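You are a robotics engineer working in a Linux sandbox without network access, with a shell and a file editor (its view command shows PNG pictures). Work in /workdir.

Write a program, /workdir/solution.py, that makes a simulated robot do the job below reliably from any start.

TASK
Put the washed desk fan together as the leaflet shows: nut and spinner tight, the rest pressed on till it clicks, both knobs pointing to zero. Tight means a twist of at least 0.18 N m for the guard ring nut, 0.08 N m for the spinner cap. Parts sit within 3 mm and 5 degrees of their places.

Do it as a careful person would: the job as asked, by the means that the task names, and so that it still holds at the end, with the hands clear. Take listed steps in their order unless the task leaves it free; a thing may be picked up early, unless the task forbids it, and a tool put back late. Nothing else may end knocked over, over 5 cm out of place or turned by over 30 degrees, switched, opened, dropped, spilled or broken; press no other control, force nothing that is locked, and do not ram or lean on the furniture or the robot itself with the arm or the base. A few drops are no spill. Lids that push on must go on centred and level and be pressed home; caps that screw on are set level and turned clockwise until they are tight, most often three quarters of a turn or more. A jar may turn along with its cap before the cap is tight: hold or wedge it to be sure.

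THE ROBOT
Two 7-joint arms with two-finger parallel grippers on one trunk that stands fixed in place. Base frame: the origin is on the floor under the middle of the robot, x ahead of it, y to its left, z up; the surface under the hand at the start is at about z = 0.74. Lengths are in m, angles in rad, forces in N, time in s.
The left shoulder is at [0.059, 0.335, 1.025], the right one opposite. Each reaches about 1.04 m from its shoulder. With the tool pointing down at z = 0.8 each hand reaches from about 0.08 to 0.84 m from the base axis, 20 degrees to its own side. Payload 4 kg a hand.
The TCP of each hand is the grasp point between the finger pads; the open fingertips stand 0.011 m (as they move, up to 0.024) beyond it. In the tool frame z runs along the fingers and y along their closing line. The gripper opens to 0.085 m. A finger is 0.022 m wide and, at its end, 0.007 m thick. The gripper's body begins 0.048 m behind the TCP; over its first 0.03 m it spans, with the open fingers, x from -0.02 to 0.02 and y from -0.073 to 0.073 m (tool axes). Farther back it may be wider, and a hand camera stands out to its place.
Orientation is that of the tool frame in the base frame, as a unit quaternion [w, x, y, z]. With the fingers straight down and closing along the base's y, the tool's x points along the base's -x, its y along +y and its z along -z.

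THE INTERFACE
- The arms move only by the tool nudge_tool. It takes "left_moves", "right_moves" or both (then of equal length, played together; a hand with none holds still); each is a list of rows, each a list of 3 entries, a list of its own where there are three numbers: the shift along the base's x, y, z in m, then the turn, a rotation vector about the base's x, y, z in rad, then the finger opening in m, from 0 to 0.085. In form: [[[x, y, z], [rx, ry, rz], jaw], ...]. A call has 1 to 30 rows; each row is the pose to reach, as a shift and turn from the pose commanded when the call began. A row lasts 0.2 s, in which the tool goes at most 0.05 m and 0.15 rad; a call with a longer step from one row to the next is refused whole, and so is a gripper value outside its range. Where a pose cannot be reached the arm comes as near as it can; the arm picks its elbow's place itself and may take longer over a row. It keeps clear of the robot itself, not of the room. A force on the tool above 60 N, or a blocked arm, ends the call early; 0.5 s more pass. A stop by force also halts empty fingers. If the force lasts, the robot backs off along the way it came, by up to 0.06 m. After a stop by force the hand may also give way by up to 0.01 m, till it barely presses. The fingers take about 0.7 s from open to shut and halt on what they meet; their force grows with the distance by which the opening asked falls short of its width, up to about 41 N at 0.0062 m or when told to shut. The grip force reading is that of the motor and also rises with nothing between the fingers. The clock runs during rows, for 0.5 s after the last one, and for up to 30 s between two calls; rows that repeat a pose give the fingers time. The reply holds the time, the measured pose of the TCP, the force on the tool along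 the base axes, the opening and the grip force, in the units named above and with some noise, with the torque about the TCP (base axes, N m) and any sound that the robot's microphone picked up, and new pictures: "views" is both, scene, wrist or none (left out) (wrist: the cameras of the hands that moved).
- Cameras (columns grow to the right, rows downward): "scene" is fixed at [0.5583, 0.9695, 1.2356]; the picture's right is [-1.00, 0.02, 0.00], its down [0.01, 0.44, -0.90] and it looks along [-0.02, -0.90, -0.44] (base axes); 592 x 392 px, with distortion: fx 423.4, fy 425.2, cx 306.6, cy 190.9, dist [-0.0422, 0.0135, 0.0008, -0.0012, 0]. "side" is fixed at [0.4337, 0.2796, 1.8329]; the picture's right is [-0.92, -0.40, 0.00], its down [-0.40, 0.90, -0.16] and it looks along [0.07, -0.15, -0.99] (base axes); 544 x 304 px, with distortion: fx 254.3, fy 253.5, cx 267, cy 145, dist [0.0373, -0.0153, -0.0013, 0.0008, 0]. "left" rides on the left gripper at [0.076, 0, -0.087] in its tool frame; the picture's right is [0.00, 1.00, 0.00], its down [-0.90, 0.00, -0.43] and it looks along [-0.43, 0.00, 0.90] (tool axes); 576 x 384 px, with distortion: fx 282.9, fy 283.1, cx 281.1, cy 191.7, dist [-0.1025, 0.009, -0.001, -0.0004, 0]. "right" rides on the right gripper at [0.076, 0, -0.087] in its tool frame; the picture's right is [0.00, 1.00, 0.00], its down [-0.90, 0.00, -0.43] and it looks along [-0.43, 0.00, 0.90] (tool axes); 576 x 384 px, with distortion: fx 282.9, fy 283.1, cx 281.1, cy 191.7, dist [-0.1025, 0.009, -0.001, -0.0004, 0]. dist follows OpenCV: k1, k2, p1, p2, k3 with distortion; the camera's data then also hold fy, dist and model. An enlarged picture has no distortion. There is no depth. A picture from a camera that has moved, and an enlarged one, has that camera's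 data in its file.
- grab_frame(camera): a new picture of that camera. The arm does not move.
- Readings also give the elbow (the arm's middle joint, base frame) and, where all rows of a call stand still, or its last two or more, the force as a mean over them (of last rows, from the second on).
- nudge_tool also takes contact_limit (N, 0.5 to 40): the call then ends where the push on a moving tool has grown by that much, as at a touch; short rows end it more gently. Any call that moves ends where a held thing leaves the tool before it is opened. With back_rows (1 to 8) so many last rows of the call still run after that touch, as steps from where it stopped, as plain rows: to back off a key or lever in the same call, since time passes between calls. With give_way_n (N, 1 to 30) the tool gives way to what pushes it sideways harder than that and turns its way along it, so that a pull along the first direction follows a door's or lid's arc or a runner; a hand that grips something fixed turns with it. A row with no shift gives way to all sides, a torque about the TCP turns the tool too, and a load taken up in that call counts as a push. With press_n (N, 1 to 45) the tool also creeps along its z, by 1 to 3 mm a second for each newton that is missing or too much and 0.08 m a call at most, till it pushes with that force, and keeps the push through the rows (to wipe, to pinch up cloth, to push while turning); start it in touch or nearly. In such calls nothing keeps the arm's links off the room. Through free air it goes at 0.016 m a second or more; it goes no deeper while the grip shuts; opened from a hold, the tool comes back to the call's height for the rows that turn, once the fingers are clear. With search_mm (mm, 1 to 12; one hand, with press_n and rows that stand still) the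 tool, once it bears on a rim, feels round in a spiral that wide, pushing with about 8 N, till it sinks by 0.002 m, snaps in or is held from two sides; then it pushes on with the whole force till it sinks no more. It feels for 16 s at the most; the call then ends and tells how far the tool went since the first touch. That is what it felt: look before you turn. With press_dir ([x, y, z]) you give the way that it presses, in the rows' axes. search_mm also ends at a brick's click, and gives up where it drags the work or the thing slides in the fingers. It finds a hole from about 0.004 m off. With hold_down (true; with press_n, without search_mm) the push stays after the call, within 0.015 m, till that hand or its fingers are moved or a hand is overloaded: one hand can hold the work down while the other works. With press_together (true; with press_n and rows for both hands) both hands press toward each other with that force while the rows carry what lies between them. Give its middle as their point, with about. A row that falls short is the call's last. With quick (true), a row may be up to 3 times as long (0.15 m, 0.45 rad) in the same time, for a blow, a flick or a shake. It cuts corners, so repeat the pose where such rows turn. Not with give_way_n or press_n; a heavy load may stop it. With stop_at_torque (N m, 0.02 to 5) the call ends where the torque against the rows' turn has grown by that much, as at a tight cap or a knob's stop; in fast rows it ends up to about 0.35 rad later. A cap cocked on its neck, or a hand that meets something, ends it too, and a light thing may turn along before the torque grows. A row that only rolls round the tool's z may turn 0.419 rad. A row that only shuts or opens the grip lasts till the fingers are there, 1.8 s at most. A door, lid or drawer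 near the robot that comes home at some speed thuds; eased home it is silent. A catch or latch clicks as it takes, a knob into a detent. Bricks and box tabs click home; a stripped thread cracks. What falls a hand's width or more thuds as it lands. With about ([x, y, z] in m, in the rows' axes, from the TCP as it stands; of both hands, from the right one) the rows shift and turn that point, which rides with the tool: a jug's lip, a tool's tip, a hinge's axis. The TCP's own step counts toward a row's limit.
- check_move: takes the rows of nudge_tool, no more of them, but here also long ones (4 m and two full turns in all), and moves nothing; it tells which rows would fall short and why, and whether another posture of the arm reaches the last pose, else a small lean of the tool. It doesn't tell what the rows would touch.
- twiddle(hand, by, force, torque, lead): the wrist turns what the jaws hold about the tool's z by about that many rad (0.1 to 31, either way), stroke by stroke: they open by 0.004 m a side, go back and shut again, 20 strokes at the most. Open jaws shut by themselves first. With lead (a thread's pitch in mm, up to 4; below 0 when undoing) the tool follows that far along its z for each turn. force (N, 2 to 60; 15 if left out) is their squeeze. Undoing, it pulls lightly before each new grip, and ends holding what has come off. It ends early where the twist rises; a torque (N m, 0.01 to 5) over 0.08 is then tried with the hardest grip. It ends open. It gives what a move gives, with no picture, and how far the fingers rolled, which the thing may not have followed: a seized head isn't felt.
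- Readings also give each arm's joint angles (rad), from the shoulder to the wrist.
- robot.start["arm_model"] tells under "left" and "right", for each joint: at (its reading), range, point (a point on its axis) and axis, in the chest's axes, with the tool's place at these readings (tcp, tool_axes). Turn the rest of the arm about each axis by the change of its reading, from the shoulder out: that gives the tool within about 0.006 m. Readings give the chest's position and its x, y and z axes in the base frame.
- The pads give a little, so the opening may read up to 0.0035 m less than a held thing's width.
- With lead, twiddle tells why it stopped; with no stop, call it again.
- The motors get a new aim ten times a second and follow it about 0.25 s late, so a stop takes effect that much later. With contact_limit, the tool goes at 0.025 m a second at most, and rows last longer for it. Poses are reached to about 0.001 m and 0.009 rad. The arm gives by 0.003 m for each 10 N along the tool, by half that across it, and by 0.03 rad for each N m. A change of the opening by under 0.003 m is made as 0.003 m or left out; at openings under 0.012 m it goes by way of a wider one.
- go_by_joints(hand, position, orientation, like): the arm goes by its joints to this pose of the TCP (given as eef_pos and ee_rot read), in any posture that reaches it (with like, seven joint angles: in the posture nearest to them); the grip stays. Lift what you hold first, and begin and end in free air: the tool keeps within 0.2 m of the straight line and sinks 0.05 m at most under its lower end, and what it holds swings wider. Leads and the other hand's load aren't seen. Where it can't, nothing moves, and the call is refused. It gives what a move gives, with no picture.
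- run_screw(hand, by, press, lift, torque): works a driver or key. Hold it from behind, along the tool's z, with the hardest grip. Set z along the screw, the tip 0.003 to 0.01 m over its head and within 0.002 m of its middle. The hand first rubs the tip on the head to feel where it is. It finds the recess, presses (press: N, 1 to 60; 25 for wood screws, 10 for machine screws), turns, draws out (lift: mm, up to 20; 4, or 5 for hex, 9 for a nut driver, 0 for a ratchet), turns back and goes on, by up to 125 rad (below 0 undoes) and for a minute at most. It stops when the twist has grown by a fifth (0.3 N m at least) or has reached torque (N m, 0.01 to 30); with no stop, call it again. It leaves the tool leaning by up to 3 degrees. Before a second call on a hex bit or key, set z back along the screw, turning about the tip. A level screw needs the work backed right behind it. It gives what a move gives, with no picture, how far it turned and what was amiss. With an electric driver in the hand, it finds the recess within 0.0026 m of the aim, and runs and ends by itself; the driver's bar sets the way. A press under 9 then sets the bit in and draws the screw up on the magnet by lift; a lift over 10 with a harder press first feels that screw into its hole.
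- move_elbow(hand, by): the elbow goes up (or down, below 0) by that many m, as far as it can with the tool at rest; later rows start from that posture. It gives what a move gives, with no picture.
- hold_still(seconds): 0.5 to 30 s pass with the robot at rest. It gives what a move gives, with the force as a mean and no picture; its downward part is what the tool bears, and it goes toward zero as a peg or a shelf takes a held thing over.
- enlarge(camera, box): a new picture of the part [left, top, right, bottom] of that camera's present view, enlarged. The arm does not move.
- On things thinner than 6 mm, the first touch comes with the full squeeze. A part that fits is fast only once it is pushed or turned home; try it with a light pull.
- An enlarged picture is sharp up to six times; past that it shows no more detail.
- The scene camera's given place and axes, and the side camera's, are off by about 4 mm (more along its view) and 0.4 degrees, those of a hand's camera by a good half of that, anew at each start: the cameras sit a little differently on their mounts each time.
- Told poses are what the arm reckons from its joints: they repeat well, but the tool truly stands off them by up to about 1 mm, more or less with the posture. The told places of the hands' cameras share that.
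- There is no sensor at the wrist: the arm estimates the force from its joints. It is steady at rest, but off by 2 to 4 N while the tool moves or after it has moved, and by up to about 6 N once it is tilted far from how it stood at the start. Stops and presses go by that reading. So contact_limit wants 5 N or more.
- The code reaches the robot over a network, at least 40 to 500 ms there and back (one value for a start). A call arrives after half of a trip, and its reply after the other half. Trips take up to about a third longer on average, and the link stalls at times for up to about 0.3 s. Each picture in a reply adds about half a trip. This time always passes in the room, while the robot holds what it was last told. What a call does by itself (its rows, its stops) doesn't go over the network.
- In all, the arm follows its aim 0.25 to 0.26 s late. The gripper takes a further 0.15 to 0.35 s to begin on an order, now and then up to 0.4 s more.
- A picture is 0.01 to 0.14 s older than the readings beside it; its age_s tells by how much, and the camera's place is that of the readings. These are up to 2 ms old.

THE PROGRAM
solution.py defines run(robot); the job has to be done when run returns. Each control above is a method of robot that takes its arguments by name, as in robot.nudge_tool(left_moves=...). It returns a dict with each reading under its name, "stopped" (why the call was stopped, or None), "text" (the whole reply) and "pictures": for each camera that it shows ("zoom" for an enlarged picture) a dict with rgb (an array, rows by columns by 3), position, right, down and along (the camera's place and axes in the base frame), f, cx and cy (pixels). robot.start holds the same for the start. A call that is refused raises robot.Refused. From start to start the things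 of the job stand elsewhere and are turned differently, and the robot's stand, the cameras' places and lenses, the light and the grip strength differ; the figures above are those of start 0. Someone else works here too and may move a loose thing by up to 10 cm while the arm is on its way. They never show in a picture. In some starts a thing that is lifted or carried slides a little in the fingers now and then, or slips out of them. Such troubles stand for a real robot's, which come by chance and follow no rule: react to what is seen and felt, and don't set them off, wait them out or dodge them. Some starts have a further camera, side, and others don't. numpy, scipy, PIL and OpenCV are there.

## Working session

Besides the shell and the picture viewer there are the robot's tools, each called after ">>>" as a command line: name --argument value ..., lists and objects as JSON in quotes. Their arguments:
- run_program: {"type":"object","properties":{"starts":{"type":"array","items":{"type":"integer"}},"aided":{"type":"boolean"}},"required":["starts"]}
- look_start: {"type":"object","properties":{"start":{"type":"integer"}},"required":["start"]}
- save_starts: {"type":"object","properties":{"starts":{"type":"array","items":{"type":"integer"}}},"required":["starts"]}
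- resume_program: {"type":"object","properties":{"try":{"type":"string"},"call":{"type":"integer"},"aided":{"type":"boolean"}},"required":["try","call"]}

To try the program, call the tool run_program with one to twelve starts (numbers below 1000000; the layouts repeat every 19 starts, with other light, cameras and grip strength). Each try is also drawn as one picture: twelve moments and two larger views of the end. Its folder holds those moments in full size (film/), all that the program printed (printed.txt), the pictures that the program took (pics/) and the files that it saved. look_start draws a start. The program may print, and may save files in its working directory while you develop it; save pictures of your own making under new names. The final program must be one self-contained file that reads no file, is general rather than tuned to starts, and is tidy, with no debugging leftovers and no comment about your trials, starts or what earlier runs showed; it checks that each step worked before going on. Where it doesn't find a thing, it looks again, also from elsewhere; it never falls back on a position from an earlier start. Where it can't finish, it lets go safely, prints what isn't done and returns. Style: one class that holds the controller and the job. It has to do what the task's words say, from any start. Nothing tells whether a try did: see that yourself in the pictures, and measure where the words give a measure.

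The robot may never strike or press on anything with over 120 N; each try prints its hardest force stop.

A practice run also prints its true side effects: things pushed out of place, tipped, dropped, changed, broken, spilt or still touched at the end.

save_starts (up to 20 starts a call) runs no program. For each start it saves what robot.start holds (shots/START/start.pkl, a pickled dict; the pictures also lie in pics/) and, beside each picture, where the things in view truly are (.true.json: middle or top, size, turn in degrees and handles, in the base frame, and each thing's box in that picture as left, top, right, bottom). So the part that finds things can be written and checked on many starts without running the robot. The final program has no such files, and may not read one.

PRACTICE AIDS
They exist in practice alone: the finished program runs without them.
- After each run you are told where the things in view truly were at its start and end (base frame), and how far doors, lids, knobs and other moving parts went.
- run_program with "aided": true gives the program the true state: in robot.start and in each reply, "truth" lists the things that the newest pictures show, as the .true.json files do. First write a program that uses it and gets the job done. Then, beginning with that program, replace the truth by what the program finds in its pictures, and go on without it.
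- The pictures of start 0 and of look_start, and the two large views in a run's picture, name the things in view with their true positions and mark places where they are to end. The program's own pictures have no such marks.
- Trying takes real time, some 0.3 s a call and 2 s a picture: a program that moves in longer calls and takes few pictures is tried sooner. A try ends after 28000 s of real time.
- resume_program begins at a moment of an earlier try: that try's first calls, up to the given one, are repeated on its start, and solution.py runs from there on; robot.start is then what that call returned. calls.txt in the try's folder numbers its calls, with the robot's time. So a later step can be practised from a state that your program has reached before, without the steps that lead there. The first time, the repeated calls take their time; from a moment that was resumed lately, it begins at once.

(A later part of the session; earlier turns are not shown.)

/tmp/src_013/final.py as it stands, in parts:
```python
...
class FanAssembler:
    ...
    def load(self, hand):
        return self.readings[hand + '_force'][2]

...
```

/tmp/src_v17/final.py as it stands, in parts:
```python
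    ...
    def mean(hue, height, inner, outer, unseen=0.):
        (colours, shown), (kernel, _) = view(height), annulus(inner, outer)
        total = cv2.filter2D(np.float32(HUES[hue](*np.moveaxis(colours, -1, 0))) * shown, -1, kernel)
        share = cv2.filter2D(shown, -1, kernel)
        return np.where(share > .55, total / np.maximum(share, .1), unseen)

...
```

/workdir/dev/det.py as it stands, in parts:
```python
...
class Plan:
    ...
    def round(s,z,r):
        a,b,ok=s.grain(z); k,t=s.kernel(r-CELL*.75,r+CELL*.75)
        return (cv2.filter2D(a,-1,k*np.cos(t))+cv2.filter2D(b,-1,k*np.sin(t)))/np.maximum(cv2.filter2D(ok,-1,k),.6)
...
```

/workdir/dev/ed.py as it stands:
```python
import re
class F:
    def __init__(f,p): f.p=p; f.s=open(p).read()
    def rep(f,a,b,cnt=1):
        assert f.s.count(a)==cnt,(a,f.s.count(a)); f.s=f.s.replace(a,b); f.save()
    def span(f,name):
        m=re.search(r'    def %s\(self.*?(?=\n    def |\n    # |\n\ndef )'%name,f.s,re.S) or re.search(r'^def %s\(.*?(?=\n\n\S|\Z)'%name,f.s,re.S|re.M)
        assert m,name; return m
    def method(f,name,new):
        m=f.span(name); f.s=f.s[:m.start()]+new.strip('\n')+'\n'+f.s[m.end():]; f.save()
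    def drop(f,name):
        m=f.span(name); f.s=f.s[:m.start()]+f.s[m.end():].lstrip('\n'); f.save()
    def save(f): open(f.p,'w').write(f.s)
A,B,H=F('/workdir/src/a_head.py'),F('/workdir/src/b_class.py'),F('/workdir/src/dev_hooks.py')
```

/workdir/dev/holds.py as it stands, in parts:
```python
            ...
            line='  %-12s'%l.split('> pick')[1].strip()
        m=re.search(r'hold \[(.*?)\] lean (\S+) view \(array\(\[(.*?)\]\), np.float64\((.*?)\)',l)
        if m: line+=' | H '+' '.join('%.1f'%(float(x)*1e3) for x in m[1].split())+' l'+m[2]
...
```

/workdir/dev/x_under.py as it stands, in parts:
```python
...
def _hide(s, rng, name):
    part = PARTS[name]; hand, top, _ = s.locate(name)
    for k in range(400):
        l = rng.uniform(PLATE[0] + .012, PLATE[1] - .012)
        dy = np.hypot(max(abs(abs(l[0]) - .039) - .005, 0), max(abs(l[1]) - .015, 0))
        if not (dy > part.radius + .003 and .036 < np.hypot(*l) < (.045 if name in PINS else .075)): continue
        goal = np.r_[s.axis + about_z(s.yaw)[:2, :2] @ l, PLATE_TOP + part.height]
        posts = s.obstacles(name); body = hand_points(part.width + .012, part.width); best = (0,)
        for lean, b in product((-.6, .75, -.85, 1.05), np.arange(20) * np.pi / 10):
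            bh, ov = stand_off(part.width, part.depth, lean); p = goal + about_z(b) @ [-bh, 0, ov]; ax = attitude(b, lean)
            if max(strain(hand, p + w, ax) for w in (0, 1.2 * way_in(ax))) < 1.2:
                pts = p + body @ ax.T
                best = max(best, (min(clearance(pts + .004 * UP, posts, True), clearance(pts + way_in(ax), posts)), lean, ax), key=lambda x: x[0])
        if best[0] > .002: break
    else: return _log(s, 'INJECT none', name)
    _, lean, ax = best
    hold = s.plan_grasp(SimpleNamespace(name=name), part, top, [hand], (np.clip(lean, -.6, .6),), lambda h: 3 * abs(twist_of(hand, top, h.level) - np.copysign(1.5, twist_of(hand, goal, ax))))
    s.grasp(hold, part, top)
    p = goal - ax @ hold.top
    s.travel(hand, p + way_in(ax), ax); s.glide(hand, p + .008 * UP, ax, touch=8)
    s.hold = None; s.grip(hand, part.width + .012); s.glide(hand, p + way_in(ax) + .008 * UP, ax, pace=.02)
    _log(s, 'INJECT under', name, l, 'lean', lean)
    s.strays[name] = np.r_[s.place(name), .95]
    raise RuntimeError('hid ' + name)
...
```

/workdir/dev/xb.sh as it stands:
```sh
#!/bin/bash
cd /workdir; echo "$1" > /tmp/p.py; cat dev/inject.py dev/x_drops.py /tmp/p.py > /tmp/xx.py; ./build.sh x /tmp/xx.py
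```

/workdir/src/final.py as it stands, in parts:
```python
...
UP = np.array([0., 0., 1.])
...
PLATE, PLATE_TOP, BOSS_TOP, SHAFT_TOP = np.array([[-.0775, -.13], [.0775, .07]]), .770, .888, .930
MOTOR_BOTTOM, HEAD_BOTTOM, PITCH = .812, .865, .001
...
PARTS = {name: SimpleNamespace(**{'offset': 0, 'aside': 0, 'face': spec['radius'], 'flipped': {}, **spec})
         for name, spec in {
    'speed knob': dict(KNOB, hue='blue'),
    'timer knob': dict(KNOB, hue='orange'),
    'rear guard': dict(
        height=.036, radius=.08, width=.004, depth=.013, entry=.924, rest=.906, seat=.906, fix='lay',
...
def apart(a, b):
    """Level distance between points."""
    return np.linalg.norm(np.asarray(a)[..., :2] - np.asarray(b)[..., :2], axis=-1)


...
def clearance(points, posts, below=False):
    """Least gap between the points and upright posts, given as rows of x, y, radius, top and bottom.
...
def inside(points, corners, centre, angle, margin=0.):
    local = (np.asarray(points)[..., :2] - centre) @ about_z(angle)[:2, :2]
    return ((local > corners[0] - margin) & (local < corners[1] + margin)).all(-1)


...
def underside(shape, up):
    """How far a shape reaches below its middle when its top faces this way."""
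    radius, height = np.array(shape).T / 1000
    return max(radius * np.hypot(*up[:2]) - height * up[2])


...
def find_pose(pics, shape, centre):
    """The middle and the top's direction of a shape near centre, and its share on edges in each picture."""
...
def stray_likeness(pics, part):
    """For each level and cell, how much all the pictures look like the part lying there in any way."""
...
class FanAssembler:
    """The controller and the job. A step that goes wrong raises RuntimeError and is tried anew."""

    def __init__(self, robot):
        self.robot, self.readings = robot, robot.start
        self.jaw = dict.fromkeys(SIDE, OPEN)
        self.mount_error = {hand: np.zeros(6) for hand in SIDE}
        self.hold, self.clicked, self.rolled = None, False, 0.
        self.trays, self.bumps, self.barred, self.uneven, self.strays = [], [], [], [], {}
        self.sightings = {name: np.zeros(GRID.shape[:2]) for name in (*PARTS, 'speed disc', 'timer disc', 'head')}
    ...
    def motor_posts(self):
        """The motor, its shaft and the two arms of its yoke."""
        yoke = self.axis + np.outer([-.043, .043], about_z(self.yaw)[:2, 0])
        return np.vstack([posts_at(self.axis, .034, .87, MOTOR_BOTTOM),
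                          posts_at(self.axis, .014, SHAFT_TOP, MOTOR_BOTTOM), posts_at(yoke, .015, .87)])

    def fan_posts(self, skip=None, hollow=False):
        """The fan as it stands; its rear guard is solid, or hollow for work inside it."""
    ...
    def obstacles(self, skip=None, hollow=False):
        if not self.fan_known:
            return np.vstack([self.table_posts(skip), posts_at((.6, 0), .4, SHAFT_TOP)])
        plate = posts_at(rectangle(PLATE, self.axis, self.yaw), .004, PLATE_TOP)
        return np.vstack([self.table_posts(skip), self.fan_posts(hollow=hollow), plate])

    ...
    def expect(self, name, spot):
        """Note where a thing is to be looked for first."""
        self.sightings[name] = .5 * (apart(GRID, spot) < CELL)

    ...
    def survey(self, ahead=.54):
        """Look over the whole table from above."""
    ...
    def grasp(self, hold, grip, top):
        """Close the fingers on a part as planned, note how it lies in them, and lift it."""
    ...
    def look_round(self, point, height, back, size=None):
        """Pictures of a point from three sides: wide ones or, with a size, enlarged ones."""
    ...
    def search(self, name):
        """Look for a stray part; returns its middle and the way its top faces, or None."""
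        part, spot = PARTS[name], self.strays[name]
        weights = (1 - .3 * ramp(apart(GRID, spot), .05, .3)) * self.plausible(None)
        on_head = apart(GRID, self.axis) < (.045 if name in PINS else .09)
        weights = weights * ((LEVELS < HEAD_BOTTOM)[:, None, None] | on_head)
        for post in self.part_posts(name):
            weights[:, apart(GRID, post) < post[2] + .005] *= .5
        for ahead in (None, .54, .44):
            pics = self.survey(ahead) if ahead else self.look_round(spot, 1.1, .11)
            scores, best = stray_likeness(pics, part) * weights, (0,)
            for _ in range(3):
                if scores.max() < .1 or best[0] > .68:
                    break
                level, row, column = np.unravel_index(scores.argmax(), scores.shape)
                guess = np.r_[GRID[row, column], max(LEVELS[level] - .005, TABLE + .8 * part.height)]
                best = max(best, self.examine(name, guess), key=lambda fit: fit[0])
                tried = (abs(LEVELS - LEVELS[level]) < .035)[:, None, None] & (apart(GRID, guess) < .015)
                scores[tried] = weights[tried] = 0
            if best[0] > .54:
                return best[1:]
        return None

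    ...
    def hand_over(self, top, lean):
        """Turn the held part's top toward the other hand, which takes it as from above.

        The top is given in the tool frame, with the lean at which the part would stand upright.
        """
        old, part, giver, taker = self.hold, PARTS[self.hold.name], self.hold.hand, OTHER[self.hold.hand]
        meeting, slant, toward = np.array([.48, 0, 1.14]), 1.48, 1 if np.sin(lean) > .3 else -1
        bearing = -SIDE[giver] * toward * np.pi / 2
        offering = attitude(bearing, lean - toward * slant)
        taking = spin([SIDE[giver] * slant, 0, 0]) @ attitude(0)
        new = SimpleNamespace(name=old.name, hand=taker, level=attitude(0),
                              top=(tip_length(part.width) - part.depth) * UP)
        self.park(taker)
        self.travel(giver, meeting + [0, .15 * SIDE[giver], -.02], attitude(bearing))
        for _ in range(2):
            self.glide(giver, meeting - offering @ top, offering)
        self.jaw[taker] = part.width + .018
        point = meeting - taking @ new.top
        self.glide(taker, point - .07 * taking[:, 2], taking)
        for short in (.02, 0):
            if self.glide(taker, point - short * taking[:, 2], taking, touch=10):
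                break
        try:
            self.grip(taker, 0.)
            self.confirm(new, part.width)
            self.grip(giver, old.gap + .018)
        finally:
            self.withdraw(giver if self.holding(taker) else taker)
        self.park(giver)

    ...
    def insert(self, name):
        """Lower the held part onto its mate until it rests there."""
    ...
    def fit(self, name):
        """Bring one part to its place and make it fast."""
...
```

```bash
cd /workdir && f() { sed -E 's/([0-9]\.[0-9]{3})[0-9]+/\1/g; s/  +/ /g; s/RuntimeError//' | cut -c1-165; }; echo == 4; grep -nE 'DROPPED|pose\[|FOUND|plan lean|!!|take_off' runs/042_start4/log.txt | f | awk '/DROPPED \(.spinner/{p=1} p' | head -40; echo == 8; grep -nE 'DROPPED|FOUND|plan lean|!!|hand_over|put_down|thud|STOP' runs/042_start8/log.txt | f | awk '/DROPPED \(.front/{p=1} p' | head -12;  echo == 1; grep -nE 'DROPPED|FOUND|plan lean|!!|hand_over|put_down|thud' runs/042_start1/log.txt | f | awk '/DROPPED \(.front/{p=1} p' | head -12
```

```text
== 4
534: 719.4 #403 DROPPED ('spinner', 0.061, False, 0.959) at [0.580 0.049 0.962]
536: 720.7 #404 !! insert ('the spinner slipped out of the fingers')
553: 759.9 #423 pose[73] guess [0.574 0.058 0.9 ] -> [0.574 0.057 0.906] tilt 17 share 0.60 [0.51 0.73 0.57] TRUE [0.575, 0.058, 0.906] 17
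561: 786.8 #433 pose[74] guess [0.56 0.048 0.94 ] -> [0.578 0.047 0.942] tilt 75 share 0.42 [0.73 0.2 0.34] TRUE [0.575, 0.058, 0.906] 17
572: 818.3 #446 pose[75] guess [0.734 0.07 0.805] -> [0.719 0.086 0.825] tilt 96 share 0.48 [0.37 0.35 0.74] TRUE [0.575, 0.058, 0.906] 17
573: 818.3 #446 FOUND spinner [0.574 0.057 0.906] tilt 17 r 0.064 TRUE [0.575, 0.058, 0.906] 17
574: 818.3 #446 > take_off rotor
577: 818.3 #446 plan lean 0.00 twist -0.01 top [0. 0. 0.014]
604: 889.8 #474 pose[77] guess [0.62 0.38 0.762] -> [0.619 0.38 0.758] tilt 2 share 0.77 [0.76 0.78 0.79] TRUE [0.62, 0.38, 0.758] 0
605: 889.8 #474 FOUND rotor [0.619 0.38 0.758] tilt 2 r 0.298 TRUE [0.62, 0.38, 0.758] 0
622: 956.9 #494 pose[79] guess [0.636 0.082 0.88 ] -> [0.632 0.083 0.889] tilt 12 share 0.34 [0.32 0.39 0.31] TRUE [0.637, 0.04, 0.888] 91
630: 984.7 #504 pose[80] guess [0.638 0.038 0.88 ] -> [0.636 0.039 0.889] tilt 91 share 0.53 [0.6 0.39 0.59] TRUE [0.637, 0.04, 0.888] 91
639:1014.1 #515 pose[81] guess [0.614 0.102 0.96 ] -> [0.595 0.089 0.952] tilt 126 share 0.51 [0.28 0.74 0.52] TRUE [0.637, 0.04, 0.888] 91
658:1065.4 #538 pose[83] guess [0.622 0.062 0.92 ] -> [0.608 0.049 0.909] tilt 105 share 0.47 [0.59 0.54 0.29] TRUE [0.637, 0.04, 0.888] 91
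667:1094.5 #549 pose[84] guess [ 0.668 -0.026 0.78 ] -> [ 0.667 -0.011 0.761] tilt 122 share 0.44 [0.75 0.26 0.31] TRUE [0.637, 0.04, 0.888] 91
676:1123.5 #560 pose[85] guess [0.74 0.086 0.805] -> [0.722 0.099 0.816] tilt 73 share 0.47 [0.21 0.82 0.37] TRUE [0.637, 0.04, 0.888] 91
698:1180.2 #586 pose[87] guess [0.762 0.074 0.805] -> [0.765 0.089 0.802] tilt 64 share 0.46 [0.3 0.2 0.88] TRUE [0.637, 0.04, 0.888] 91
708:1211.6 #598 pose[88] guess [0.732 0.082 0.752] -> [0.713 0.089 0.769] tilt 65 share 0.43 [0.19 0.71 0.38] TRUE [0.637, 0.04, 0.888] 91
715:1232.1 #607 pose[89] guess [0.776 0.08 0.78 ] -> [0.767 0.074 0.788] tilt 67 share 0.45 [0.92 0.18 0.24] TRUE [0.637, 0.04, 0.888] 91
716:1232.1 #607 !! recover ('the spinner is nowhere to be seen')
734:1280.4 #627 pose[91] guess [0.636 0.082 0.88 ] -> [0.632 0.083 0.889] tilt 13 share 0.34 [0.33 0.38 0.31] TRUE [0.637, 0.04, 0.888] 91
738:1296.9 #633 pose[92] guess [0.638 0.038 0.88 ] -> [0.636 0.039 0.889] tilt 90 share 0.52 [0.57 0.35 0.65] TRUE [0.637, 0.04, 0.888] 91
747:1326.6 #644 pose[93] guess [0.6 0.056 0.96 ] -> [0.617 0.050 0.976] tilt 102 share 0.61 [0.55 0.75 0.55] TRUE [0.637, 0.04, 0.888] 91
748:1326.6 #644 FOUND spinner [0.617 0.050 0.976] tilt 102 r 0.036 TRUE [0.637, 0.04, 0.888] 91
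751:1326.6 #644 plan lean 0.00 twist -1.32 top [0. 0. 0.008]
759:1346.6 #651 !! fetch ('the fingers did not close on the spinner')
773:1379.1 #667 pose[95] guess [0.636 0.082 0.88 ] -> [0.634 0.080 0.888] tilt 17 share 0.29 [0.2 0.3 0.37] TRUE [0.637, 0.04, 0.888] 91
782:1409.1 #678 pose[96] guess [0.638 0.038 0.88 ] -> [0.636 0.039 0.889] tilt 90 share 0.54 [0.65 0.42 0.55] TRUE [0.637, 0.04, 0.888] 91
787:1426.7 #685 pose[97] guess [0.6 0.058 0.96 ] -> [0.617 0.051 0.976] tilt 102 share 0.61 [0.54 0.77 0.52] TRUE [0.637, 0.04, 0.888] 91
788:1426.7 #685 FOUND spinner [0.617 0.051 0.976] tilt 102 r 0.035 TRUE [0.637, 0.04, 0.888] 91
791:1426.7 #685 plan lean 0.00 twist -1.32 top [0. 0. 0.008]
801:1452.0 #694 !! fetch ('the fingers did not close on the spinner')
818:1493.6 #713 pose[99] guess [0.636 0.082 0.88 ] -> [0.636 0.084 0.885] tilt 37 share 0.39 [0.43 0.37 0.37] TRUE [0.637, 0.04, 0.888] 91
826:1520.3 #723 pose[100] guess [0.638 0.038 0.88 ] -> [0.636 0.039 0.889] tilt 90 share 0.54 [0.57 0.39 0.65] TRUE [0.637, 0.04, 0.888] 91
834:1547.4 #733 pose[101] guess [0.6 0.058 0.96 ] -> [0.617 0.051 0.976] tilt 103 share 0.60 [0.56 0.67 0.56] TRUE [0.637, 0.04, 0.888] 91
835:1547.4 #733 FOUND spinner [0.617 0.051 0.976] tilt 103 r 0.034 TRUE [0.637, 0.04, 0.888] 91
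838:1547.4 #733 plan lean 0.00 twist -1.32 top [0. 0. 0.008]
848:1572.5 #742 !! fetch ('the fingers did not close on the spinner')
862:1604.8 #758 pose[103] guess [0.636 0.082 0.88 ] -> [0.636 0.084 0.885] tilt 35 share 0.39 [0.42 0.39 0.36] TRUE [0.637, 0.04, 0.888] 91
870:1632.0 #768 pose[104] guess [0.638 0.038 0.88 ] -> [0.623 0.021 0.896] tilt 121 share 0.45 [0.46 0.41 0.49] TRUE [0.637, 0.04, 0.888] 91
== 8
691: 971.1 #532 DROPPED ('front guard', 0.087, True, 0.991) at [ 0.576 -0.058 1.011]
693: 972.4 #533 !! insert ('the front guard slipped out of the fingers')
712:1018.1 #553 FOUND front guard [ 0.573 -0.134 0.772] tilt 164 r 0.164 TRUE [0.573, -0.133, 0.775] 171
715:1018.1 #553 plan lean 0.00 twist 1.11 top [ 0. -0.080 0.013]
726:1059.0 #563 > hand_over 2.864
736:1084.5 #573 . right [ 0.399 -0.068 1.127] F [-1.7, -4.4, -0.5] Tz -0.66 gap 0.025 q [ 0.1 2.2 -1.6 2. -0.2] STOP stopped in row 1 (left hand): the held thing lef
739:1092.3 #576 *** heard: thud, thud, thud
742:1093.5 #577 > put_down
744:1097.6 #578 !! put_down ('the front guard slipped out of the fingers')
840:1486.0 #695 !! recover ('the front guard is nowhere to be seen')
942:1898.4 #818 !! recover ('the front guard is nowhere to be seen')
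1046:2301.1 #943 !! recover ('the front guard is nowhere to be seen')
== 1
1208:2542.1 #1016 DROPPED ('front guard', 0.022, False, 0.987) at [0.552 0.109 1.010]
1210:2543.8 #1017 !! insert ('the front guard slipped out of the fingers')
1243:2679.4 #1055 FOUND front guard [ 0.614 -0.327 0.775] tilt 7 r 0.465 TRUE [0.613, -0.327, 0.77] 7
1246:2679.4 #1055 plan lean 0.00 twist -0.84 top [0. 0. 0.013]
1257:2722.8 #1065 > put_down
1260:2727.4 #1067 !! put_down ('the front guard slipped out of the fingers')
1279:2778.0 #1087 FOUND front guard [ 0.622 -0.084 0.774] tilt 3 r 0.230 TRUE [0.623, -0.084, 0.776] 3
1282:2778.0 #1087 plan lean 0.00 twist 0.22 top [0. 0. 0.013]
1290:2812.0 #1094 > put_down
1307:2857.9 #1112 FOUND front guard [ 0.540 -0.160 0.77 ] tilt 0 r 0.293 TRUE [0.541, -0.16, 0.771] 0
1324:2902.4 #1125 plan lean 0.15 twist -0.03 top [ 0.000 -0. 0.014]
1390:2989.1 #1171 plan lean 0.00 twist 0.01 top [0. 0. 0.012]
```

```bash
cd /workdir && f() { sed -E 's/([0-9]\.[0-9]{3})[0-9]+/\1/g; s/  +/ /g; s/RuntimeError//; s/q \[[^]]*\]//' | cut -c1-175; }; sed -n '711,744p' runs/042_start8/log.txt | f; echo; sed -n '1250,1260p' runs/042_start1/log.txt | f; grep -l 'hand_over' runs/*/log.txt | while read l; do awk -v L=$l '/FOUND/{n=$4" "$5} /> hand_over/{h=1; c=0; printf "%s %s %s:", L, n, $NF; next} h&&/!!/{print " FAIL",$5,$6,$7,$8,$9,$10; h=0} h&&/> release/{print " ok"; h=0}' $l; done | grep -i front | cut -c1-150
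```

```text
1018.1 #553 pose[85] guess [ 0.574 -0.134 0.784] -> [ 0.573 -0.134 0.772] tilt 164 share 0.83 [0.81 0.85 0.84] TRUE [0.573, -0.133, 0.775] 171
1018.1 #553 FOUND front guard [ 0.573 -0.134 0.772] tilt 164 r 0.164 TRUE [0.573, -0.133, 0.775] 171
1018.1 #553 > fetch front guard
1018.1 #553 > plan_grasp
1018.1 #553 plan lean 0.00 twist 1.11 top [ 0. -0.080 0.013]
1039.3 #554 . right [ 0.568 -0.166 1.079] F [1.8, 0.9, -1.1] Tz 0.11 gap 0.085  
1042.5 #555 . right [ 0.420 -0.450 1.080] F [2.9, 1.8, -0.7] Tz 0.0 gap 0.085  
1045.0 #556 POSTURE go_by_joints [ 0.4 0. 0.8 1.8 -0. 1.2 0. ] [ 0.420 -0.45 1.080] None
1048.8 #557 . right [ 0.652 -0.148 1.079] F [-0.5, 0.5, 0.3] Tz 0.11 gap 0.020  
1051.0 #558 . right [ 0.653 -0.148 0.863] F [1.2, 0.4, 0.0] Tz -0.02 gap 0.020  
1053.8 #559 . right [ 0.652 -0.148 0.819] F [0.4, 0.3, -1.4] Tz 0.1 gap 0.020  {'contact_limit': 10} 
1055.0 #560 . right [ 0.653 -0.149 0.816] F [1.0, 0.3, -1.3] Tz 0.2 gap 0.020  {'contact_limit': 10} 
1056.2 #561 . right [ 0.653 -0.148 0.813] F [0.2, -0.4, -0.1] Tz -0.02 gap 0.020  {'contact_limit': 10} 
1057.4 #562 . right [ 0.653 -0.147 0.813] F [0.2, -0.2, 0.5] Tz -0.1 gap 0.006  
1059.0 #563 . right [ 0.653 -0.148 0.862] F [1.3, 1.4, 0.5] Tz 0.1 gap 0.006  
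1059.0 #563 > hand_over 2.864
1061.4 #564 . right [ 0.632 -0.154 1.120] F [0.5, -0.8, -0.8] Tz 0.05 gap 0.006  
1066.4 #565 . right [ 0.486 -0.151 1.120] F [1.7, 0.1, 0.1] Tz 0.17 gap 0.006  
1067.6 #566 . right [ 0.480 -0.150 1.119] F [0.6, -0.8, -0.8] Tz -0.07 gap 0.006  
1071.7 #567 . right [ 0.399 -0.067 1.127 ] F [-0.6, -3.4, -0.7] Tz -0.43 gap 0.006  
1072.9 #568 . right [ 0.399 -0.067 1.127] F [-1.4, -3.4, -0.4] Tz -0.53 gap 0.006  
1076.2 #569 . left [0.480 0.083 1.147] F [-2.4, 3.2, 2.2] Tz 0.05 gap 0.066  
1079.3 #570 . left [0.479 0.032 1.142] F [-1.8, 3.3, 3.0] Tz 0.22 gap 0.066  {'contact_limit': 10} 
1081.1 #571 . left [0.480 0.013 1.141] F [-1.5, 3.0, 2.6] Tz 0.21 gap 0.066  {'contact_limit': 10} 
1083.0 #572 . left [0.481 0.014 1.144] F [-1.4, 4.0, 6.1] Tz 0.34 gap 0.045  
1084.5 #573 . right [ 0.399 -0.068 1.127] F [-1.7, -4.4, -0.5] Tz -0.66 gap 0.025  STOP stopped in row 1 (left hand): the held thing left the tool; the commanded pose is now t
1085.7 #574 . right [ 0.398 -0.068 1.127] F [-1.9, -4.2, -0.5] Tz -0.68 gap 0.037  
1087.5 #575 . right [ 0.398 -0.162 1.091 ] F [-1.9, -0.5, 0.4] Tz -0.43 gap 0.037  
1092.3 #576 *** heard: thud, thud, thud
1092.3 #576 . right [ 0.420 -0.449 1.091] F [0.7, 1.6, 0.3] Tz 0.06 gap 0.037  
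1093.5 #577 . right [ 0.420 -0.449 1.079] F [-0.7, 1.5, 0.4] Tz 0.0 gap 0.037  
1093.5 #577 > put_down
1097.6 #578 . left [0.58 0.320 1.142] F [1.2, 0.6, 1.0] Tz -0.07 gap 0.0  
1097.6 #578 !! put_down ('the front guard slipped out of the fingers')

2709.6 #1059 . right [ 0.617 -0.329 1.079] F [-0.9, -1.1, -0.4] Tz -0.12 gap 0.060  
2712.2 #1060 . right [ 0.615 -0.330 0.865] F [-1.2, -2.3, -0.5] Tz -0.19 gap 0.060  
2715.4 #1061 . right [ 0.616 -0.329 0.821] F [-1.0, -1.7, 2.0] Tz -0.15 gap 0.060  {'contact_limit': 10} 
2716.9 #1062 . right [ 0.616 -0.329 0.819] F [-1.8, -0.7, 1.3] Tz -0.12 gap 0.060  {'contact_limit': 10} 
2718.5 #1063 . right [ 0.616 -0.329 0.814] F [0.8, -1.1, 1.0] Tz -0.11 gap 0.060  {'contact_limit': 10} 
2720.8 #1064 . right [ 0.616 -0.329 0.815] F [0.9, -0.3, 0.6] Tz -0.17 gap 0.047  
2722.8 #1065 . right [ 0.616 -0.33 0.865] F [-0.8, -0.9, -2.0] Tz -0.33 gap 0.047  
2722.8 #1065 > put_down
2726.4 #1066 . right [ 0.578 -0.097 0.861] F [-0.3, -2.5, 0.5] Tz -0.11 gap 0.047  
2727.4 #1067 . right [ 0.578 -0.098 0.859] F [-0.8, -2.1, 0.3] Tz -0.04 gap 0.029  {'contact_limit': 8} STOP stopped in row 1 (right hand): the held thing left the tool; the c
2727.4 #1067 !! put_down ('the front guard slipped out of the fingers')
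runs/022_start2/log.txt front guard hand_over: ok
runs/023_start1/log.txt front guard -3.136385547101302: ok
runs/023_start8/log.txt front guard 3.129984568616076: ok
runs/042_start8/log.txt front guard 2.8646313875120324: FAIL RuntimeError('the front guard slipped out of
```

```bash
cd /workdir && cat > dev/t_float.py <<'E'
import sys, pickle, glob, numpy as np
sys.path.insert(0,'/workdir/src')
from final import *
rows=[]
for f in sorted(glob.glob('runs/0[2-4]*/rec.pkl')):
    if int(f[5:8])<22: continue
    try: RR=pickle.load(open(f,'rb'))
    except Exception: continue
    S=None
    for R in RR:
        if R.get('who')=='stray' and 'placed' in R: S=R
        if R.get('who')=='pose' and S and R.get('t'):
            s=FanAssembler(SimpleNamespace(start={})); s.axis,s.yaw,s.trays,s.fan_known,s.placed=S['axis'],S['yaw'],S['trays'],True,S['placed']
            NM={'rear guard':'rear fan guard','ring nut':'guard ring nut','rotor':'fan rotor','spinner':'spinner cap','front guard':'front fan guard'}
            for n in PARTS:
                if NM.get(n,n) in S['truth']: s.expect(n,S['truth'][NM.get(n,n)]['centre'])
            m,up,sh=R['r']; part=PARTS[R['nm']]
            low=m-underside(part.shape,up)*UP
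            floor = PLATE_TOP if inside(m, PLATE, s.axis, s.yaw) else s.floor(m)
            fl=low[2]>floor+.012 and clearance(low[None],s.obstacles(R['nm']),True)>part.radius
            lo=m[2]<HEAD_BOTTOM
            buried=m[2]<floor+.002 or (lo and clearance(m[None],s.fan_posts(),True)<0)
            hid=[lo and clearance(np.linspace(m,p['position']),s.motor_posts(),True)<0 for p in R['pics']]
            rows.append((np.linalg.norm(m-R['t']['centre'])<.008,fl,0 if buried else np.where(hid,.5,sh).mean(),R['nm'],f[5:-8],np.linalg.norm(m-R['t']['centre'])))
for t in (True,False):
    for fl in (False,True):
        v=np.array([r[2] for r in rows if r[0]==t and r[1]==fl])
        print('true' if t else 'false','floating' if fl else 'resting',len(v),np.round(np.percentile(v,[0,5,25,50,75,95,100]),2) if len(v) else '')
print([(round(r[2],2),r[3],r[4],round(r[5],3)) for r in rows if not r[0] and not r[1] and r[2]>.48])
print([(round(r[2],2),r[3]) for r in rows if r[0] and r[2]<.55])
E
python3 dev/t_float.py | sed 's/np.float64//g'
```

```text
true resting 338 [0.34 0.44 0.64 0.77 0.85 0.96 0.99]
true floating 0 
false resting 395 [0.   0.   0.   0.38 0.44 0.52 0.85]
false floating 120 [0.11 0.27 0.35 0.43 0.48 0.58 0.62]
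[((0.78), 'speed knob', '022_start11', (0.282)), ((0.85), 'timer knob', '022_start5', (0.209)), ((0.5), 'timer knob', '023_start12', (0.124)), ((0.49), 'timer knob', '023_start12', (0.129)), ((0.52), 'timer knob', '023_start12', (0.135)), ((0.49), 'hub cover', '023_start13', (0.045)), ((0.79), 'rear guard', '023_start15', (0.034)), ((0.75), 'rear guard', '023_start15', (0.033)), ((0.78), 'rear guard', '023_start15', (0.033)), ((0.79), 'rear guard', '023_start15', (0.034)), ((0.75), 'rear guard', '023_start15', (0.034)), ((0.73), 'rear guard', '023_start15', (0.034)), ((0.77), 'rear guard', '023_start15', (0.033)), ((0.75), 'rear guard', '023_start15', (0.033)), ((0.51), 'rear guard', '028_start12', (0.08)), ((0.54), 'spinner', '037_start98', (0.131)), ((0.5), 'hub cover', '037_start99', (0.014)), ((0.52), 'spinner', '038_start91', (0.16)), ((0.55), 'spinner', '038_start91', (0.172)), ((0.51), 'spinner', '038_start91', (0.16)), ((0.5), 'spinner', '038_start91', (0.408)), ((0.5), 'spinner', '039_start96', (0.188)), ((0.56), 'spinner', '039_start96', (0.151)), ((0.51), 'spinner', '039_start96', (0.168)), ((0.55), 'speed knob', '040_start100', (0.127)), ((0.56), 'speed knob', '040_start100', (0.128)), ((0.48), 'speed knob', '040_start100', (0.089)), ((0.5), 'speed knob', '040_start96', (0.151)), ((0.5), 'spinner', '040_start96', (0.208)), ((0.49), 'spinner', '040_start96', (0.176)), ((0.49), 'speed knob', '041_start100', (0.073)), ((0.5), 'spinner', '041_start102', (0.099)), ((0.55), 'spinner', '041_start102', (0.115)), ((0.48), 'spinner', '041_start97', (0.122)), ((0.51), 'spinner', '041_start97', (0.06)), ((0.53), 'timer knob', '041_start98', (0.127)), ((0.53), 'timer knob', '041_start98', (0.133)), ((0.5), 'spinner', '041_start98', (0.132)), ((0.48), 'spinner', '042_start1',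 (0.077)), ((0.54), 'front guard', '042_start1', (0.038)), ((0.52), 'front guard', '042_start1', (0.041)), ((0.49), 'spinner', '042_start16', (0.243)), ((0.48), 'front guard', '042_start8', (1.077)), ((0.49), 'front guard', '042_start8', (1.148)), ((0.51), 'front guard', '042_start8', (1.165)), ((0.48), 'front guard', '042_start8', (1.146)), ((0.48), 'front guard', '042_start8', (1.167))]
[((0.49), 'spinner'), ((0.51), 'spinner'), ((0.34), 'hub cover'), ((0.42), 'hub cover'), ((0.4), 'spinner'), ((0.4), 'spinner'), ((0.52), 'speed knob'), ((0.38), 'hub cover'), ((0.43), 'hub cover'), ((0.44), 'hub cover'), ((0.5), 'hub cover'), ((0.44), 'hub cover'), ((0.41), 'hub cover'), ((0.52), 'hub cover'), ((0.47), 'hub cover'), ((0.46), 'hub cover'), ((0.52), 'hub cover'), ((0.45), 'hub cover'), ((0.45), 'hub cover'), ((0.43), 'hub cover'), ((0.44), 'hub cover'), ((0.55), 'speed knob'), ((0.51), 'speed knob'), ((0.43), 'speed knob'), ((0.55), 'speed knob'), ((0.55), 'speed knob'), ((0.54), 'spinner'), ((0.52), 'hub cover'), ((0.49), 'hub cover'), ((0.51), 'hub cover'), ((0.54), 'hub cover'), ((0.5), 'hub cover'), ((0.38), 'hub cover'), ((0.54), 'timer knob'), ((0.41), 'spinner'), ((0.43), 'spinner'), ((0.44), 'hub cover'), ((0.42), 'hub cover'), ((0.44), 'hub cover'), ((0.5), 'speed knob'), ((0.53), 'spinner'), ((0.52), 'spinner'), ((0.54), 'spinner'), ((0.54), 'spinner'), ((0.48), 'spinner')]
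```

```bash
cd /workdir && python3 - <<'E'
import sys; sys.path.insert(0,'dev')
from ed import *
B.method('examine','''
    def credit(self, name, middle, up):
        """How far a pose can be believed: not at all if buried or in mid-air, and less for each vain grasp."""
        part = PARTS[name]
        floor = PLATE_TOP if inside(middle, PLATE, self.axis, self.yaw) else self.floor(middle)
        lowest = middle - underside(part.shape, up) * UP
        floating = lowest[2] > floor + .03 and clearance(lowest[None], self.obstacles(name), True) > part.radius
        in_fan = middle[2] < HEAD_BOTTOM and clearance(middle[None], self.fan_posts(), True) < 0
        if floating or in_fan or middle[2] < floor + .002:
            return 0
        return .92 ** sum(apart(middle, post[0]) < .004 for post in self.uneven)

    def examine(self, name, guess):
        """Fit a part's shape near a point; returns how well it fits, its middle and the way its top faces.

        A picture in which the motor hides it speaks neither for nor against the fit.
        """
        part, motor = PARTS[name], self.motor_posts()
        pics = self.look_round(guess, guess[2] + .08 + part.radius, .1, 2 * part.radius + .045)
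        middle, up, shares = find_pose(pics, part.shape, guess)
        hidden = [middle[2] < HEAD_BOTTOM and clearance(np.linspace(middle, pic['position']), motor, True) < 0
                  for pic in pics]
        share = np.where(hidden, .5, shares).mean() * self.credit(name, middle, up)
        return share, middle, -up if name == 'ring nut' and up[2] < 0 else up
''')
B.rep('''        for ahead in (None, .54, .44):
            pics = self.survey(ahead) if ahead else self.look_round(spot, 1.1, .11)
            scores, best = stray_likeness(pics, part) * weights, (0,)
''','''        best = (0,)
        for ahead, enough in ((None, .56), (.54, .53), (.44, .49)):
            pics = self.survey(ahead) if ahead else self.look_round(spot, 1.1, .11)
            scores = stray_likeness(pics, part) * weights
''')
B.rep("            if best[0] > .54:\n","            if best[0] > enough:\n")
B.rep('''        The top is given in the tool frame, with the lean at which the part would stand upright.
''','''        The top is given in the tool frame, with the lean at which the part would stand upright.
        The top of a part that is held by its rim is less surely known, so the other hand reaches farther.
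''')
B.rep("for short in (.02, 0):","for short in (.02, -.07 * abs(top[1])):")
E
./dev/xb.sh "P_DROP={'*':.7};P_FLIP={};P_TURN=0;SCREW=()"; awk 'length>120' src/final.py
```

```text
1655 solution.py
```

>>> run_program --starts '[4,8,13,17]' --aided true

```text
start 4: the program ran to its end; ended at 3189 s after 1414 calls; force stops 0; side effects: none; picture: runs/043_start4/film.png
truly, at the start (base frame, m): desk fan base middle [0.604, 0.082, 0.835], turned -89.0 degrees; rear fan guard middle [0.633, 0.421, 0.762], turned -178.0 degrees; fan rotor middle [0.503, -0.154, 0.758], turned -162.0 degrees; speed knob middle [0.438, 0.372, 0.752], turned -2.0 degrees; timer knob middle [0.548, 0.215, 0.748], turned 87.0 degrees; guard ring nut middle [0.529, 0.31, 0.751], turned -88.0 degrees; spinner cap middle [0.473, -0.313, 0.752], turned -108.0 degrees; front fan guard middle [0.642, -0.237, 0.771], turned -92.0 degrees; hub cover middle [0.509, 0.484, 0.753], turned 105.0 degrees; fan drying tray middle [0.582, -0.204, 0.745], turned -92.0 degrees; fan drying tray middle [0.572, 0.386, 0.745], turned -88.0 degrees
truly, at the end (base frame, m): desk fan base middle [0.604, 0.081, 0.835], turned -89.0 degrees; rear fan guard middle [0.634, 0.082, 0.888], turned -9.0 degrees; fan rotor middle [0.621, 0.381, 0.758], turned -121.0 degrees; speed knob middle [0.539, 0.12, 0.779], turned -88.0 degrees; timer knob middle [0.541, 0.04, 0.779], turned -89.0 degrees; guard ring nut middle [0.634, 0.082, 0.886], turned -102.0 degrees; spinner cap middle [0.585, 0.328, 0.759], turned -133.0 degrees; front fan guard middle [0.642, -0.237, 0.771], turned -92.0 degrees; hub cover middle [0.509, 0.484, 0.753], turned 105.0 degrees; fan drying tray middle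 [0.572, 0.386, 0.745], turned -88.0 degrees; green toddler t-shirt middle [0.6, 0.669, 0.762], its own corners (two of the hem, then the upper outer ends) [[0.645, 0.613, 0.756], [0.614, 0.616, 0.741], [0.629, 0.673, 0.741], [0.496, 0.616, 0.741]], the middle of its top edge [0.584, 0.704, 0.744], 23% lying open; fan drying tray middle [0.582, -0.204, 0.745], turned -92.0 degrees
Trouble: the rear guard slipped out of the fingers.
Trouble: the rotor slipped out of the fingers.
Trouble: the spinner slipped out of the fingers.
Trouble: the fingers did not close on the spinner.
Trouble: the spinner is nowhere to be seen.
Trouble: the spinner is nowhere to be seen.
Trouble: the spinner is nowhere to be seen.
Trouble: the spinner is nowhere to be seen.
Trouble: the fingers met something beside the spinner.
Trouble: the fingers did not close on the spinner.
Giving up: too much went wrong.
Not done: rotor, spinner, front guard, hub cover.

start 8: the program ran to its end; ended at 1347 s after 719 calls; force stops 0; side effects: none; picture: runs/043_start8/film.png
truly, at the start (base frame, m): desk fan base middle [0.541, 0.031, 0.835], turned -94.0 degrees; rear fan guard middle [0.558, 0.387, 0.762], turned 91.0 degrees; fan rotor middle [0.455, -0.18, 0.758], turned -163.0 degrees; speed knob middle [0.41, 0.406, 0.752], turned 47.0 degrees; timer knob middle [0.509, 0.278, 0.752], turned -85.0 degrees; guard ring nut middle [0.593, 0.243, 0.751], turned 11.0 degrees; spinner cap middle [0.418, -0.296, 0.752], turned -93.0 degrees; front fan guard middle [0.591, -0.267, 0.771], turned -93.0 degrees; hub cover middle [0.414, 0.231, 0.753], turned 87.0 degrees; fan drying tray middle [0.532, -0.232, 0.745], turned -93.0 degrees; fan drying tray middle [0.522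, 0.33, 0.745], turned -90.0 degrees
truly, at the end (base frame, m): desk fan base middle [0.542, 0.031, 0.835], turned -94.0 degrees; rear fan guard middle [0.571, 0.028, 0.888], turned 48.0 degrees; fan rotor middle [0.572, 0.029, 0.907], turned -178.0 degrees; speed knob middle [0.481, 0.076, 0.779], turned -94.0 degrees; timer knob middle [0.475, -0.004, 0.779], turned -95.0 degrees; guard ring nut middle [0.572, 0.028, 0.886], turned 39.0 degrees; spinner cap middle [0.572, 0.028, 0.931], turned 150.0 degrees; front fan guard middle [0.571, 0.028, 0.928], turned 7.0 degrees; hub cover middle [0.571, 0.028, 0.957], turned -171.0 degrees; fan drying tray middle [0.522, 0.33, 0.745], turned -90.0 degrees; green toddler t-shirt middle [0.55, 0.619, 0.762], its own corners (two of the hem, then the upper outer ends) [[0.595, 0.563, 0.756], [0.564, 0.566, 0.741], [0.579, 0.623, 0.741], [0.446, 0.566, 0.741]], the middle of its top edge [0.534, 0.654, 0.744], 23% lying open; fan drying tray middle [0.532, -0.232, 0.745], turned -93.0 degrees
Trouble: the fingers did not close on the speed knob.
Trouble: the rotor slipped out of the fingers.
Trouble: the spinner slipped out of the fingers.
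Trouble: the front guard slipped out of the fingers.
Trouble: the hub cover slipped out of the fingers.
The fan is assembled.

start 13: the program ran to its end; ended at 2010 s after 912 calls; force stops 0; side effects: none; picture: runs/043_start13/film.png
truly, at the start (base frame, m): desk fan base middle [0.658, -0.016, 0.835], turned -90.0 degrees; rear fan guard middle [0.675, 0.326, 0.762], turned -33.0 degrees; fan rotor middle [0.537, -0.263, 0.758], turned -151.0 degrees; speed knob middle [0.51, 0.371, 0.752], turned -114.0 degrees; timer knob middle [0.577, 0.179, 0.752], turned -111.0 degrees; guard ring nut middle [0.622, 0.118, 0.747], turned 95.0 degrees; spinner cap middle [0.507, -0.405, 0.752], turned 156.0 degrees; front fan guard middle [0.689, -0.319, 0.771], turned -81.0 degrees; hub cover middle [0.507, 0.21, 0.753], turned -90.0 degrees; fan drying tray middle [0.622, 0.28, 0.745], turned -90.0 degrees; fan drying tray middle [0.624, -0.298, 0.745], turned -81.0 degrees
truly, at the end (base frame, m): desk fan base middle [0.601, -0.025, 0.835], turned -91.0 degrees; rear fan guard middle [0.631, -0.026, 0.888], turned -60.0 degrees; fan rotor middle [0.632, -0.025, 0.907], turned -108.0 degrees; speed knob middle [0.538, 0.016, 0.779], turned -91.0 degrees; timer knob middle [0.537, -0.064, 0.779], turned -91.0 degrees; guard ring nut middle [0.631, -0.025, 0.886], turned -15.0 degrees; spinner cap middle [0.631, -0.025, 0.931], turned -175.0 degrees; front fan guard middle [0.631, -0.026, 0.928], turned -51.0 degrees; hub cover middle [0.631, -0.026, 0.957], turned -27.0 degrees; green toddler t-shirt middle [0.649, 0.57, 0.762], its own corners (two of the hem, then the upper outer ends) [[0.695, 0.514, 0.756], [0.663, 0.517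, 0.741], [0.678, 0.573, 0.741], [0.546, 0.516, 0.741]], the middle of its top edge [0.634, 0.604, 0.744], 23% lying open; fan drying tray middle [0.624, -0.298, 0.745], turned -81.0 degrees; fan drying tray middle [0.622, 0.28, 0.745], turned -90.0 degrees
Trouble: the speed knob slipped out of the fingers.
Trouble: the timer knob slipped out of the fingers.
Trouble: the rear guard slipped out of the fingers.
Trouble: the rotor slipped out of the fingers.
Trouble: the front guard slipped out of the fingers.
Trouble: the hub cover slipped out of the fingers.
The fan is assembled.

start 17: the program ran to its end; ended at 759 s after 488 calls; force stops 0; side effects: none; picture: runs/043_start17/film.png
truly, at the start (base frame, m): desk fan base middle [0.607, -0.022, 0.835], turned -88.0 degrees; rear fan guard middle [0.637, 0.326, 0.762], turned 178.0 degrees; fan rotor middle [0.5, -0.257, 0.758], turned -166.0 degrees; speed knob middle [0.464, 0.384, 0.752], turned -166.0 degrees; timer knob middle [0.634, 0.125, 0.748], turned -166.0 degrees; guard ring nut middle [0.574, 0.204, 0.751], turned -89.0 degrees; spinner cap middle [0.449, -0.407, 0.752], turned -20.0 degrees; front fan guard middle [0.632, -0.352, 0.771], turned -96.0 degrees; hub cover middle [0.454, 0.318, 0.753], turned -98.0 degrees; fan drying tray middle [0.574, -0.314, 0.745], turned -96.0 degrees; fan drying tray middle [0.572, 0.296, 0.745], turned -92.0 degrees
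truly, at the end (base frame, m): desk fan base middle [0.607, -0.022, 0.835], turned -88.0 degrees; rear fan guard middle [0.637, -0.02, 0.888], turned 178.0 degrees; fan rotor middle [0.636, -0.021, 0.907], turned -152.0 degrees; speed knob middle [0.541, 0.016, 0.779], turned -89.0 degrees; timer knob middle [0.544, -0.064, 0.779], turned -88.0 degrees; guard ring nut middle [0.637, -0.021, 0.886], turned 99.0 degrees; spinner cap middle [0.637, -0.021, 0.931], turned 95.0 degrees; front fan guard middle [0.637, -0.02, 0.928], turned -68.0 degrees; hub cover middle [0.637, -0.02, 0.957], turned -127.0 degrees; green toddler t-shirt middle [0.6, 0.569, 0.762], its own corners (two of the hem, then the upper outer ends) [[0.645, 0.513, 0.756], [0.614, 0.516, 0.741], [0.628, 0.573, 0.741], [0.496, 0.516, 0.741]], the middle of its top edge [0.584, 0.604, 0.744], 23% lying open; fan drying tray middle [0.574, -0.314, 0.745], turned -96.0 degrees; fan drying tray middle [0.572, 0.296, 0.745], turned -92.0 degrees
Trouble: the fingers did not close on the speed knob.
Trouble: the timer knob slipped out of the fingers.
The fan is assembled.
```

```bash
cd /workdir && f() { sed -E 's/([0-9]\.[0-9]{3})[0-9]+/\1/g; s/  +/ /g; s/RuntimeError//; s/q \[[^]]*\]//' | cut -c1-150; }; grep -nE 'DROPPED|FOUND|plan lean|!!|take_off|hand_over|put_down|release|thud' runs/043_start4/log.txt | f | awk '/DROPPED \(.spinner/{p=1} p' | head -24; for r in 043_start8 043_start17 042_start4 042_start8; do echo == $r; n=$(grep -n 'did not close' runs/$r/log.txt | head -1 | cut -d: -f1); sed -n "$((n-9)),$((n+40))p" runs/$r/log.txt | grep -E 'fit\[.*(pick|locate)|!!|TRUE hold' | f; done
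```

```text
512: 692.8 #387 DROPPED ('spinner', 0.061, False, 0.959) at [0.580 0.049 0.963]
514: 694.1 #388 !! insert ('the spinner slipped out of the fingers')
557: 809.2 #436 FOUND spinner [0.578 0.053 0.908 ] tilt 12 r 0.062 TRUE [0.579, 0.053, 0.908] 11
558: 809.2 #436 > take_off rotor
561: 809.2 #436 plan lean 0.00 twist -0.01 top [0. 0. 0.014]
573: 839.9 #447 > put_down
578: 849.7 #451 > release left
600: 908.6 #475 FOUND rotor [0.621 0.380 0.758] tilt 1 r 0.298 TRUE [0.621, 0.381, 0.758] 0
729:1289.1 #626 FOUND spinner [0.609 0.045 0.901] tilt 100 r 0.044 TRUE [0.585, 0.328, 0.759] 11
732:1289.1 #626 plan lean 0.15 twist 0.48 top [0.001 0. 0.009]
740:1312.1 #633 !! fetch ('the fingers did not close on the spinner')
865:1662.5 #779 !! recover ('the spinner is nowhere to be seen')
976:1972.9 #911 !! recover ('the spinner is nowhere to be seen')
1086:2290.5 #1042 !! recover ('the spinner is nowhere to be seen')
1199:2608.1 #1176 !! recover ('the spinner is nowhere to be seen')
1272:2815.8 #1262 FOUND spinner [0.664 0.117 0.809] tilt 71 r 0.046 TRUE [0.585, 0.328, 0.759] 11
1275:2815.8 #1262 plan lean -0.60 twist 1.59 top [-0.000 0. 0.012]
1282:2839.8 #1268 !! fetch ('the fingers met something beside the spinner')
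1397:3163.7 #1404 FOUND spinner [0.606 0.049 0.909] tilt 100 r 0.043 TRUE [0.585, 0.328, 0.759] 11
1400:3163.7 #1404 plan lean 0.00 twist 0.47 top [0. 0. 0.008]
1407:3181.5 #1410 !! fetch ('the fingers did not close on the spinner')
== 043_start8
 142.0 #85 fit[19] pick speed knob [0.409 0.405 0.756] d [-1. 0.7 -4.1] share 1.00
 151.3 #91 !! pick ('the fingers did not close on the speed knob')
 170.6 #106 fit[22] locate speed knob [0.424 0.311 0.755 ] d [-1.2 -0.3 -6. ] share 1.00
 177.1 #109 fit[23] pick speed knob [0.423 0.311 0.757] d [-1.1 -0.5 -3.8] share 1.00
 187.9 #117 TRUE hold [ 0.4 -0.8 10.7] tilt 0 yaw 48.0 mine 47.9
== 043_start17
 143.0 #87 fit[19] pick speed knob [0.464 0.382 0.756] d [ 0.1 -0.4 -4.2] share 1.00
 152.0 #93 !! pick ('the fingers did not close on the speed knob')
 177.1 #110 fit[22] locate speed knob [0.524 0.371 0.756 ] d [ 0. -0.4 -5. ] share 1.00
 182.0 #113 fit[23] pick speed knob [0.523 0.371 0.757] d [-0.9 0.1 -3.4] share 0.84
 192.6 #121 TRUE hold [-0.1 -0.6 10.2] tilt 0 yaw -165.0 mine -164.7
== 042_start4
 220.9 #134 fit[27] pick speed knob [0.546 0.214 0.754] d [ 0.1 0. -2.5] share 0.95
 230.3 #140 !! pick ('the fingers did not close on the timer knob')
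 250.8 #155 fit[30] locate speed knob [0.470 0.214 0.751] d [ 0.2 0. -5.1] share 0.98
 256.9 #158 fit[31] pick speed knob [0.470 0.214 0.754] d [ 0.1 0. -2.6] share 0.97
 267.8 #166 TRUE hold [ 1. 0.6 10.5] tilt 0 yaw 84.0 mine 84.5
== 042_start8
 349.4 #215 fit[41] pick ring nut [0.593 0.242 0.757] d [-0.4 0.5 -0.9] share 0.99
 359.2 #221 !! pick ('the fingers did not close on the ring nut')
 381.3 #235 fit[43] locate ring nut [0.535 0.246 0.757 ] d [-0.4 -1.2 -1. ] share 0.97
 386.5 #238 fit[44] pick ring nut [0.535 0.247 0.756] d [-0.5 0.7 -1.1] share 0.99
 397.9 #246 TRUE hold [-0.3 -0.5 10.9] tilt 0 yaw 0.0 mine -90.0
```

```bash
cd /workdir && for l in $(grep -l 'FOUND spinner' runs/*/log.txt); do awk -v L=$l '/FOUND spinner/{s=$0; gsub(/[][]/," ",s); split(s,a," "); z=a[7]; if (z>.865){h=1; printf "\n%s z %.3f tilt %s r %s:", substr(L,6,12), z, a[9], a[11]}; next} h&&/take_off/{printf " take_off"; h=0} h&&/!!/{printf " FAIL %s %s %s %s",$6,$7,$8,$9; h=0} h&&/> release/{printf " ok"; h=0}' $l; done
```

```text
022_start1/l z 0.883 tilt 175 r 0.051: ok
022_start10/ z 0.932 tilt 1 r 0.000: ok
022_start5/l z 0.906 tilt 18 r 0.061: take_off
022_start5/l z 0.882 tilt 175 r 0.044: ok
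023_start1/l z 0.884 tilt 174 r 0.051: ok
039_start96/ z 0.900 tilt 73 r 0.040: take_off
039_start96/ z 0.973 tilt 102 r 0.034: FAIL fingers did not close
041_start102 z 0.976 tilt 101 r 0.030: FAIL fingers did not close
042_start1/l z 0.882 tilt 6 r 0.040: ok
042_start4/l z 0.906 tilt 17 r 0.064: take_off
042_start4/l z 0.976 tilt 102 r 0.036: FAIL fingers did not close
042_start4/l z 0.977 tilt 102 r 0.035: FAIL fingers did not close
042_start4/l z 0.977 tilt 103 r 0.034: FAIL fingers did not close
042_start4/l z 0.976 tilt 102 r 0.035: FAIL fingers did not close
042_start4/l z 0.976 tilt 103 r 0.035: FAIL fingers did not close
043_start4/l z 0.908 tilt 12 r 0.062: take_off
043_start4/l z 0.902 tilt 100 r 0.044: FAIL fingers did not close
043_start4/l z 0.909 tilt 100 r 0.043: FAIL fingers did not close
```

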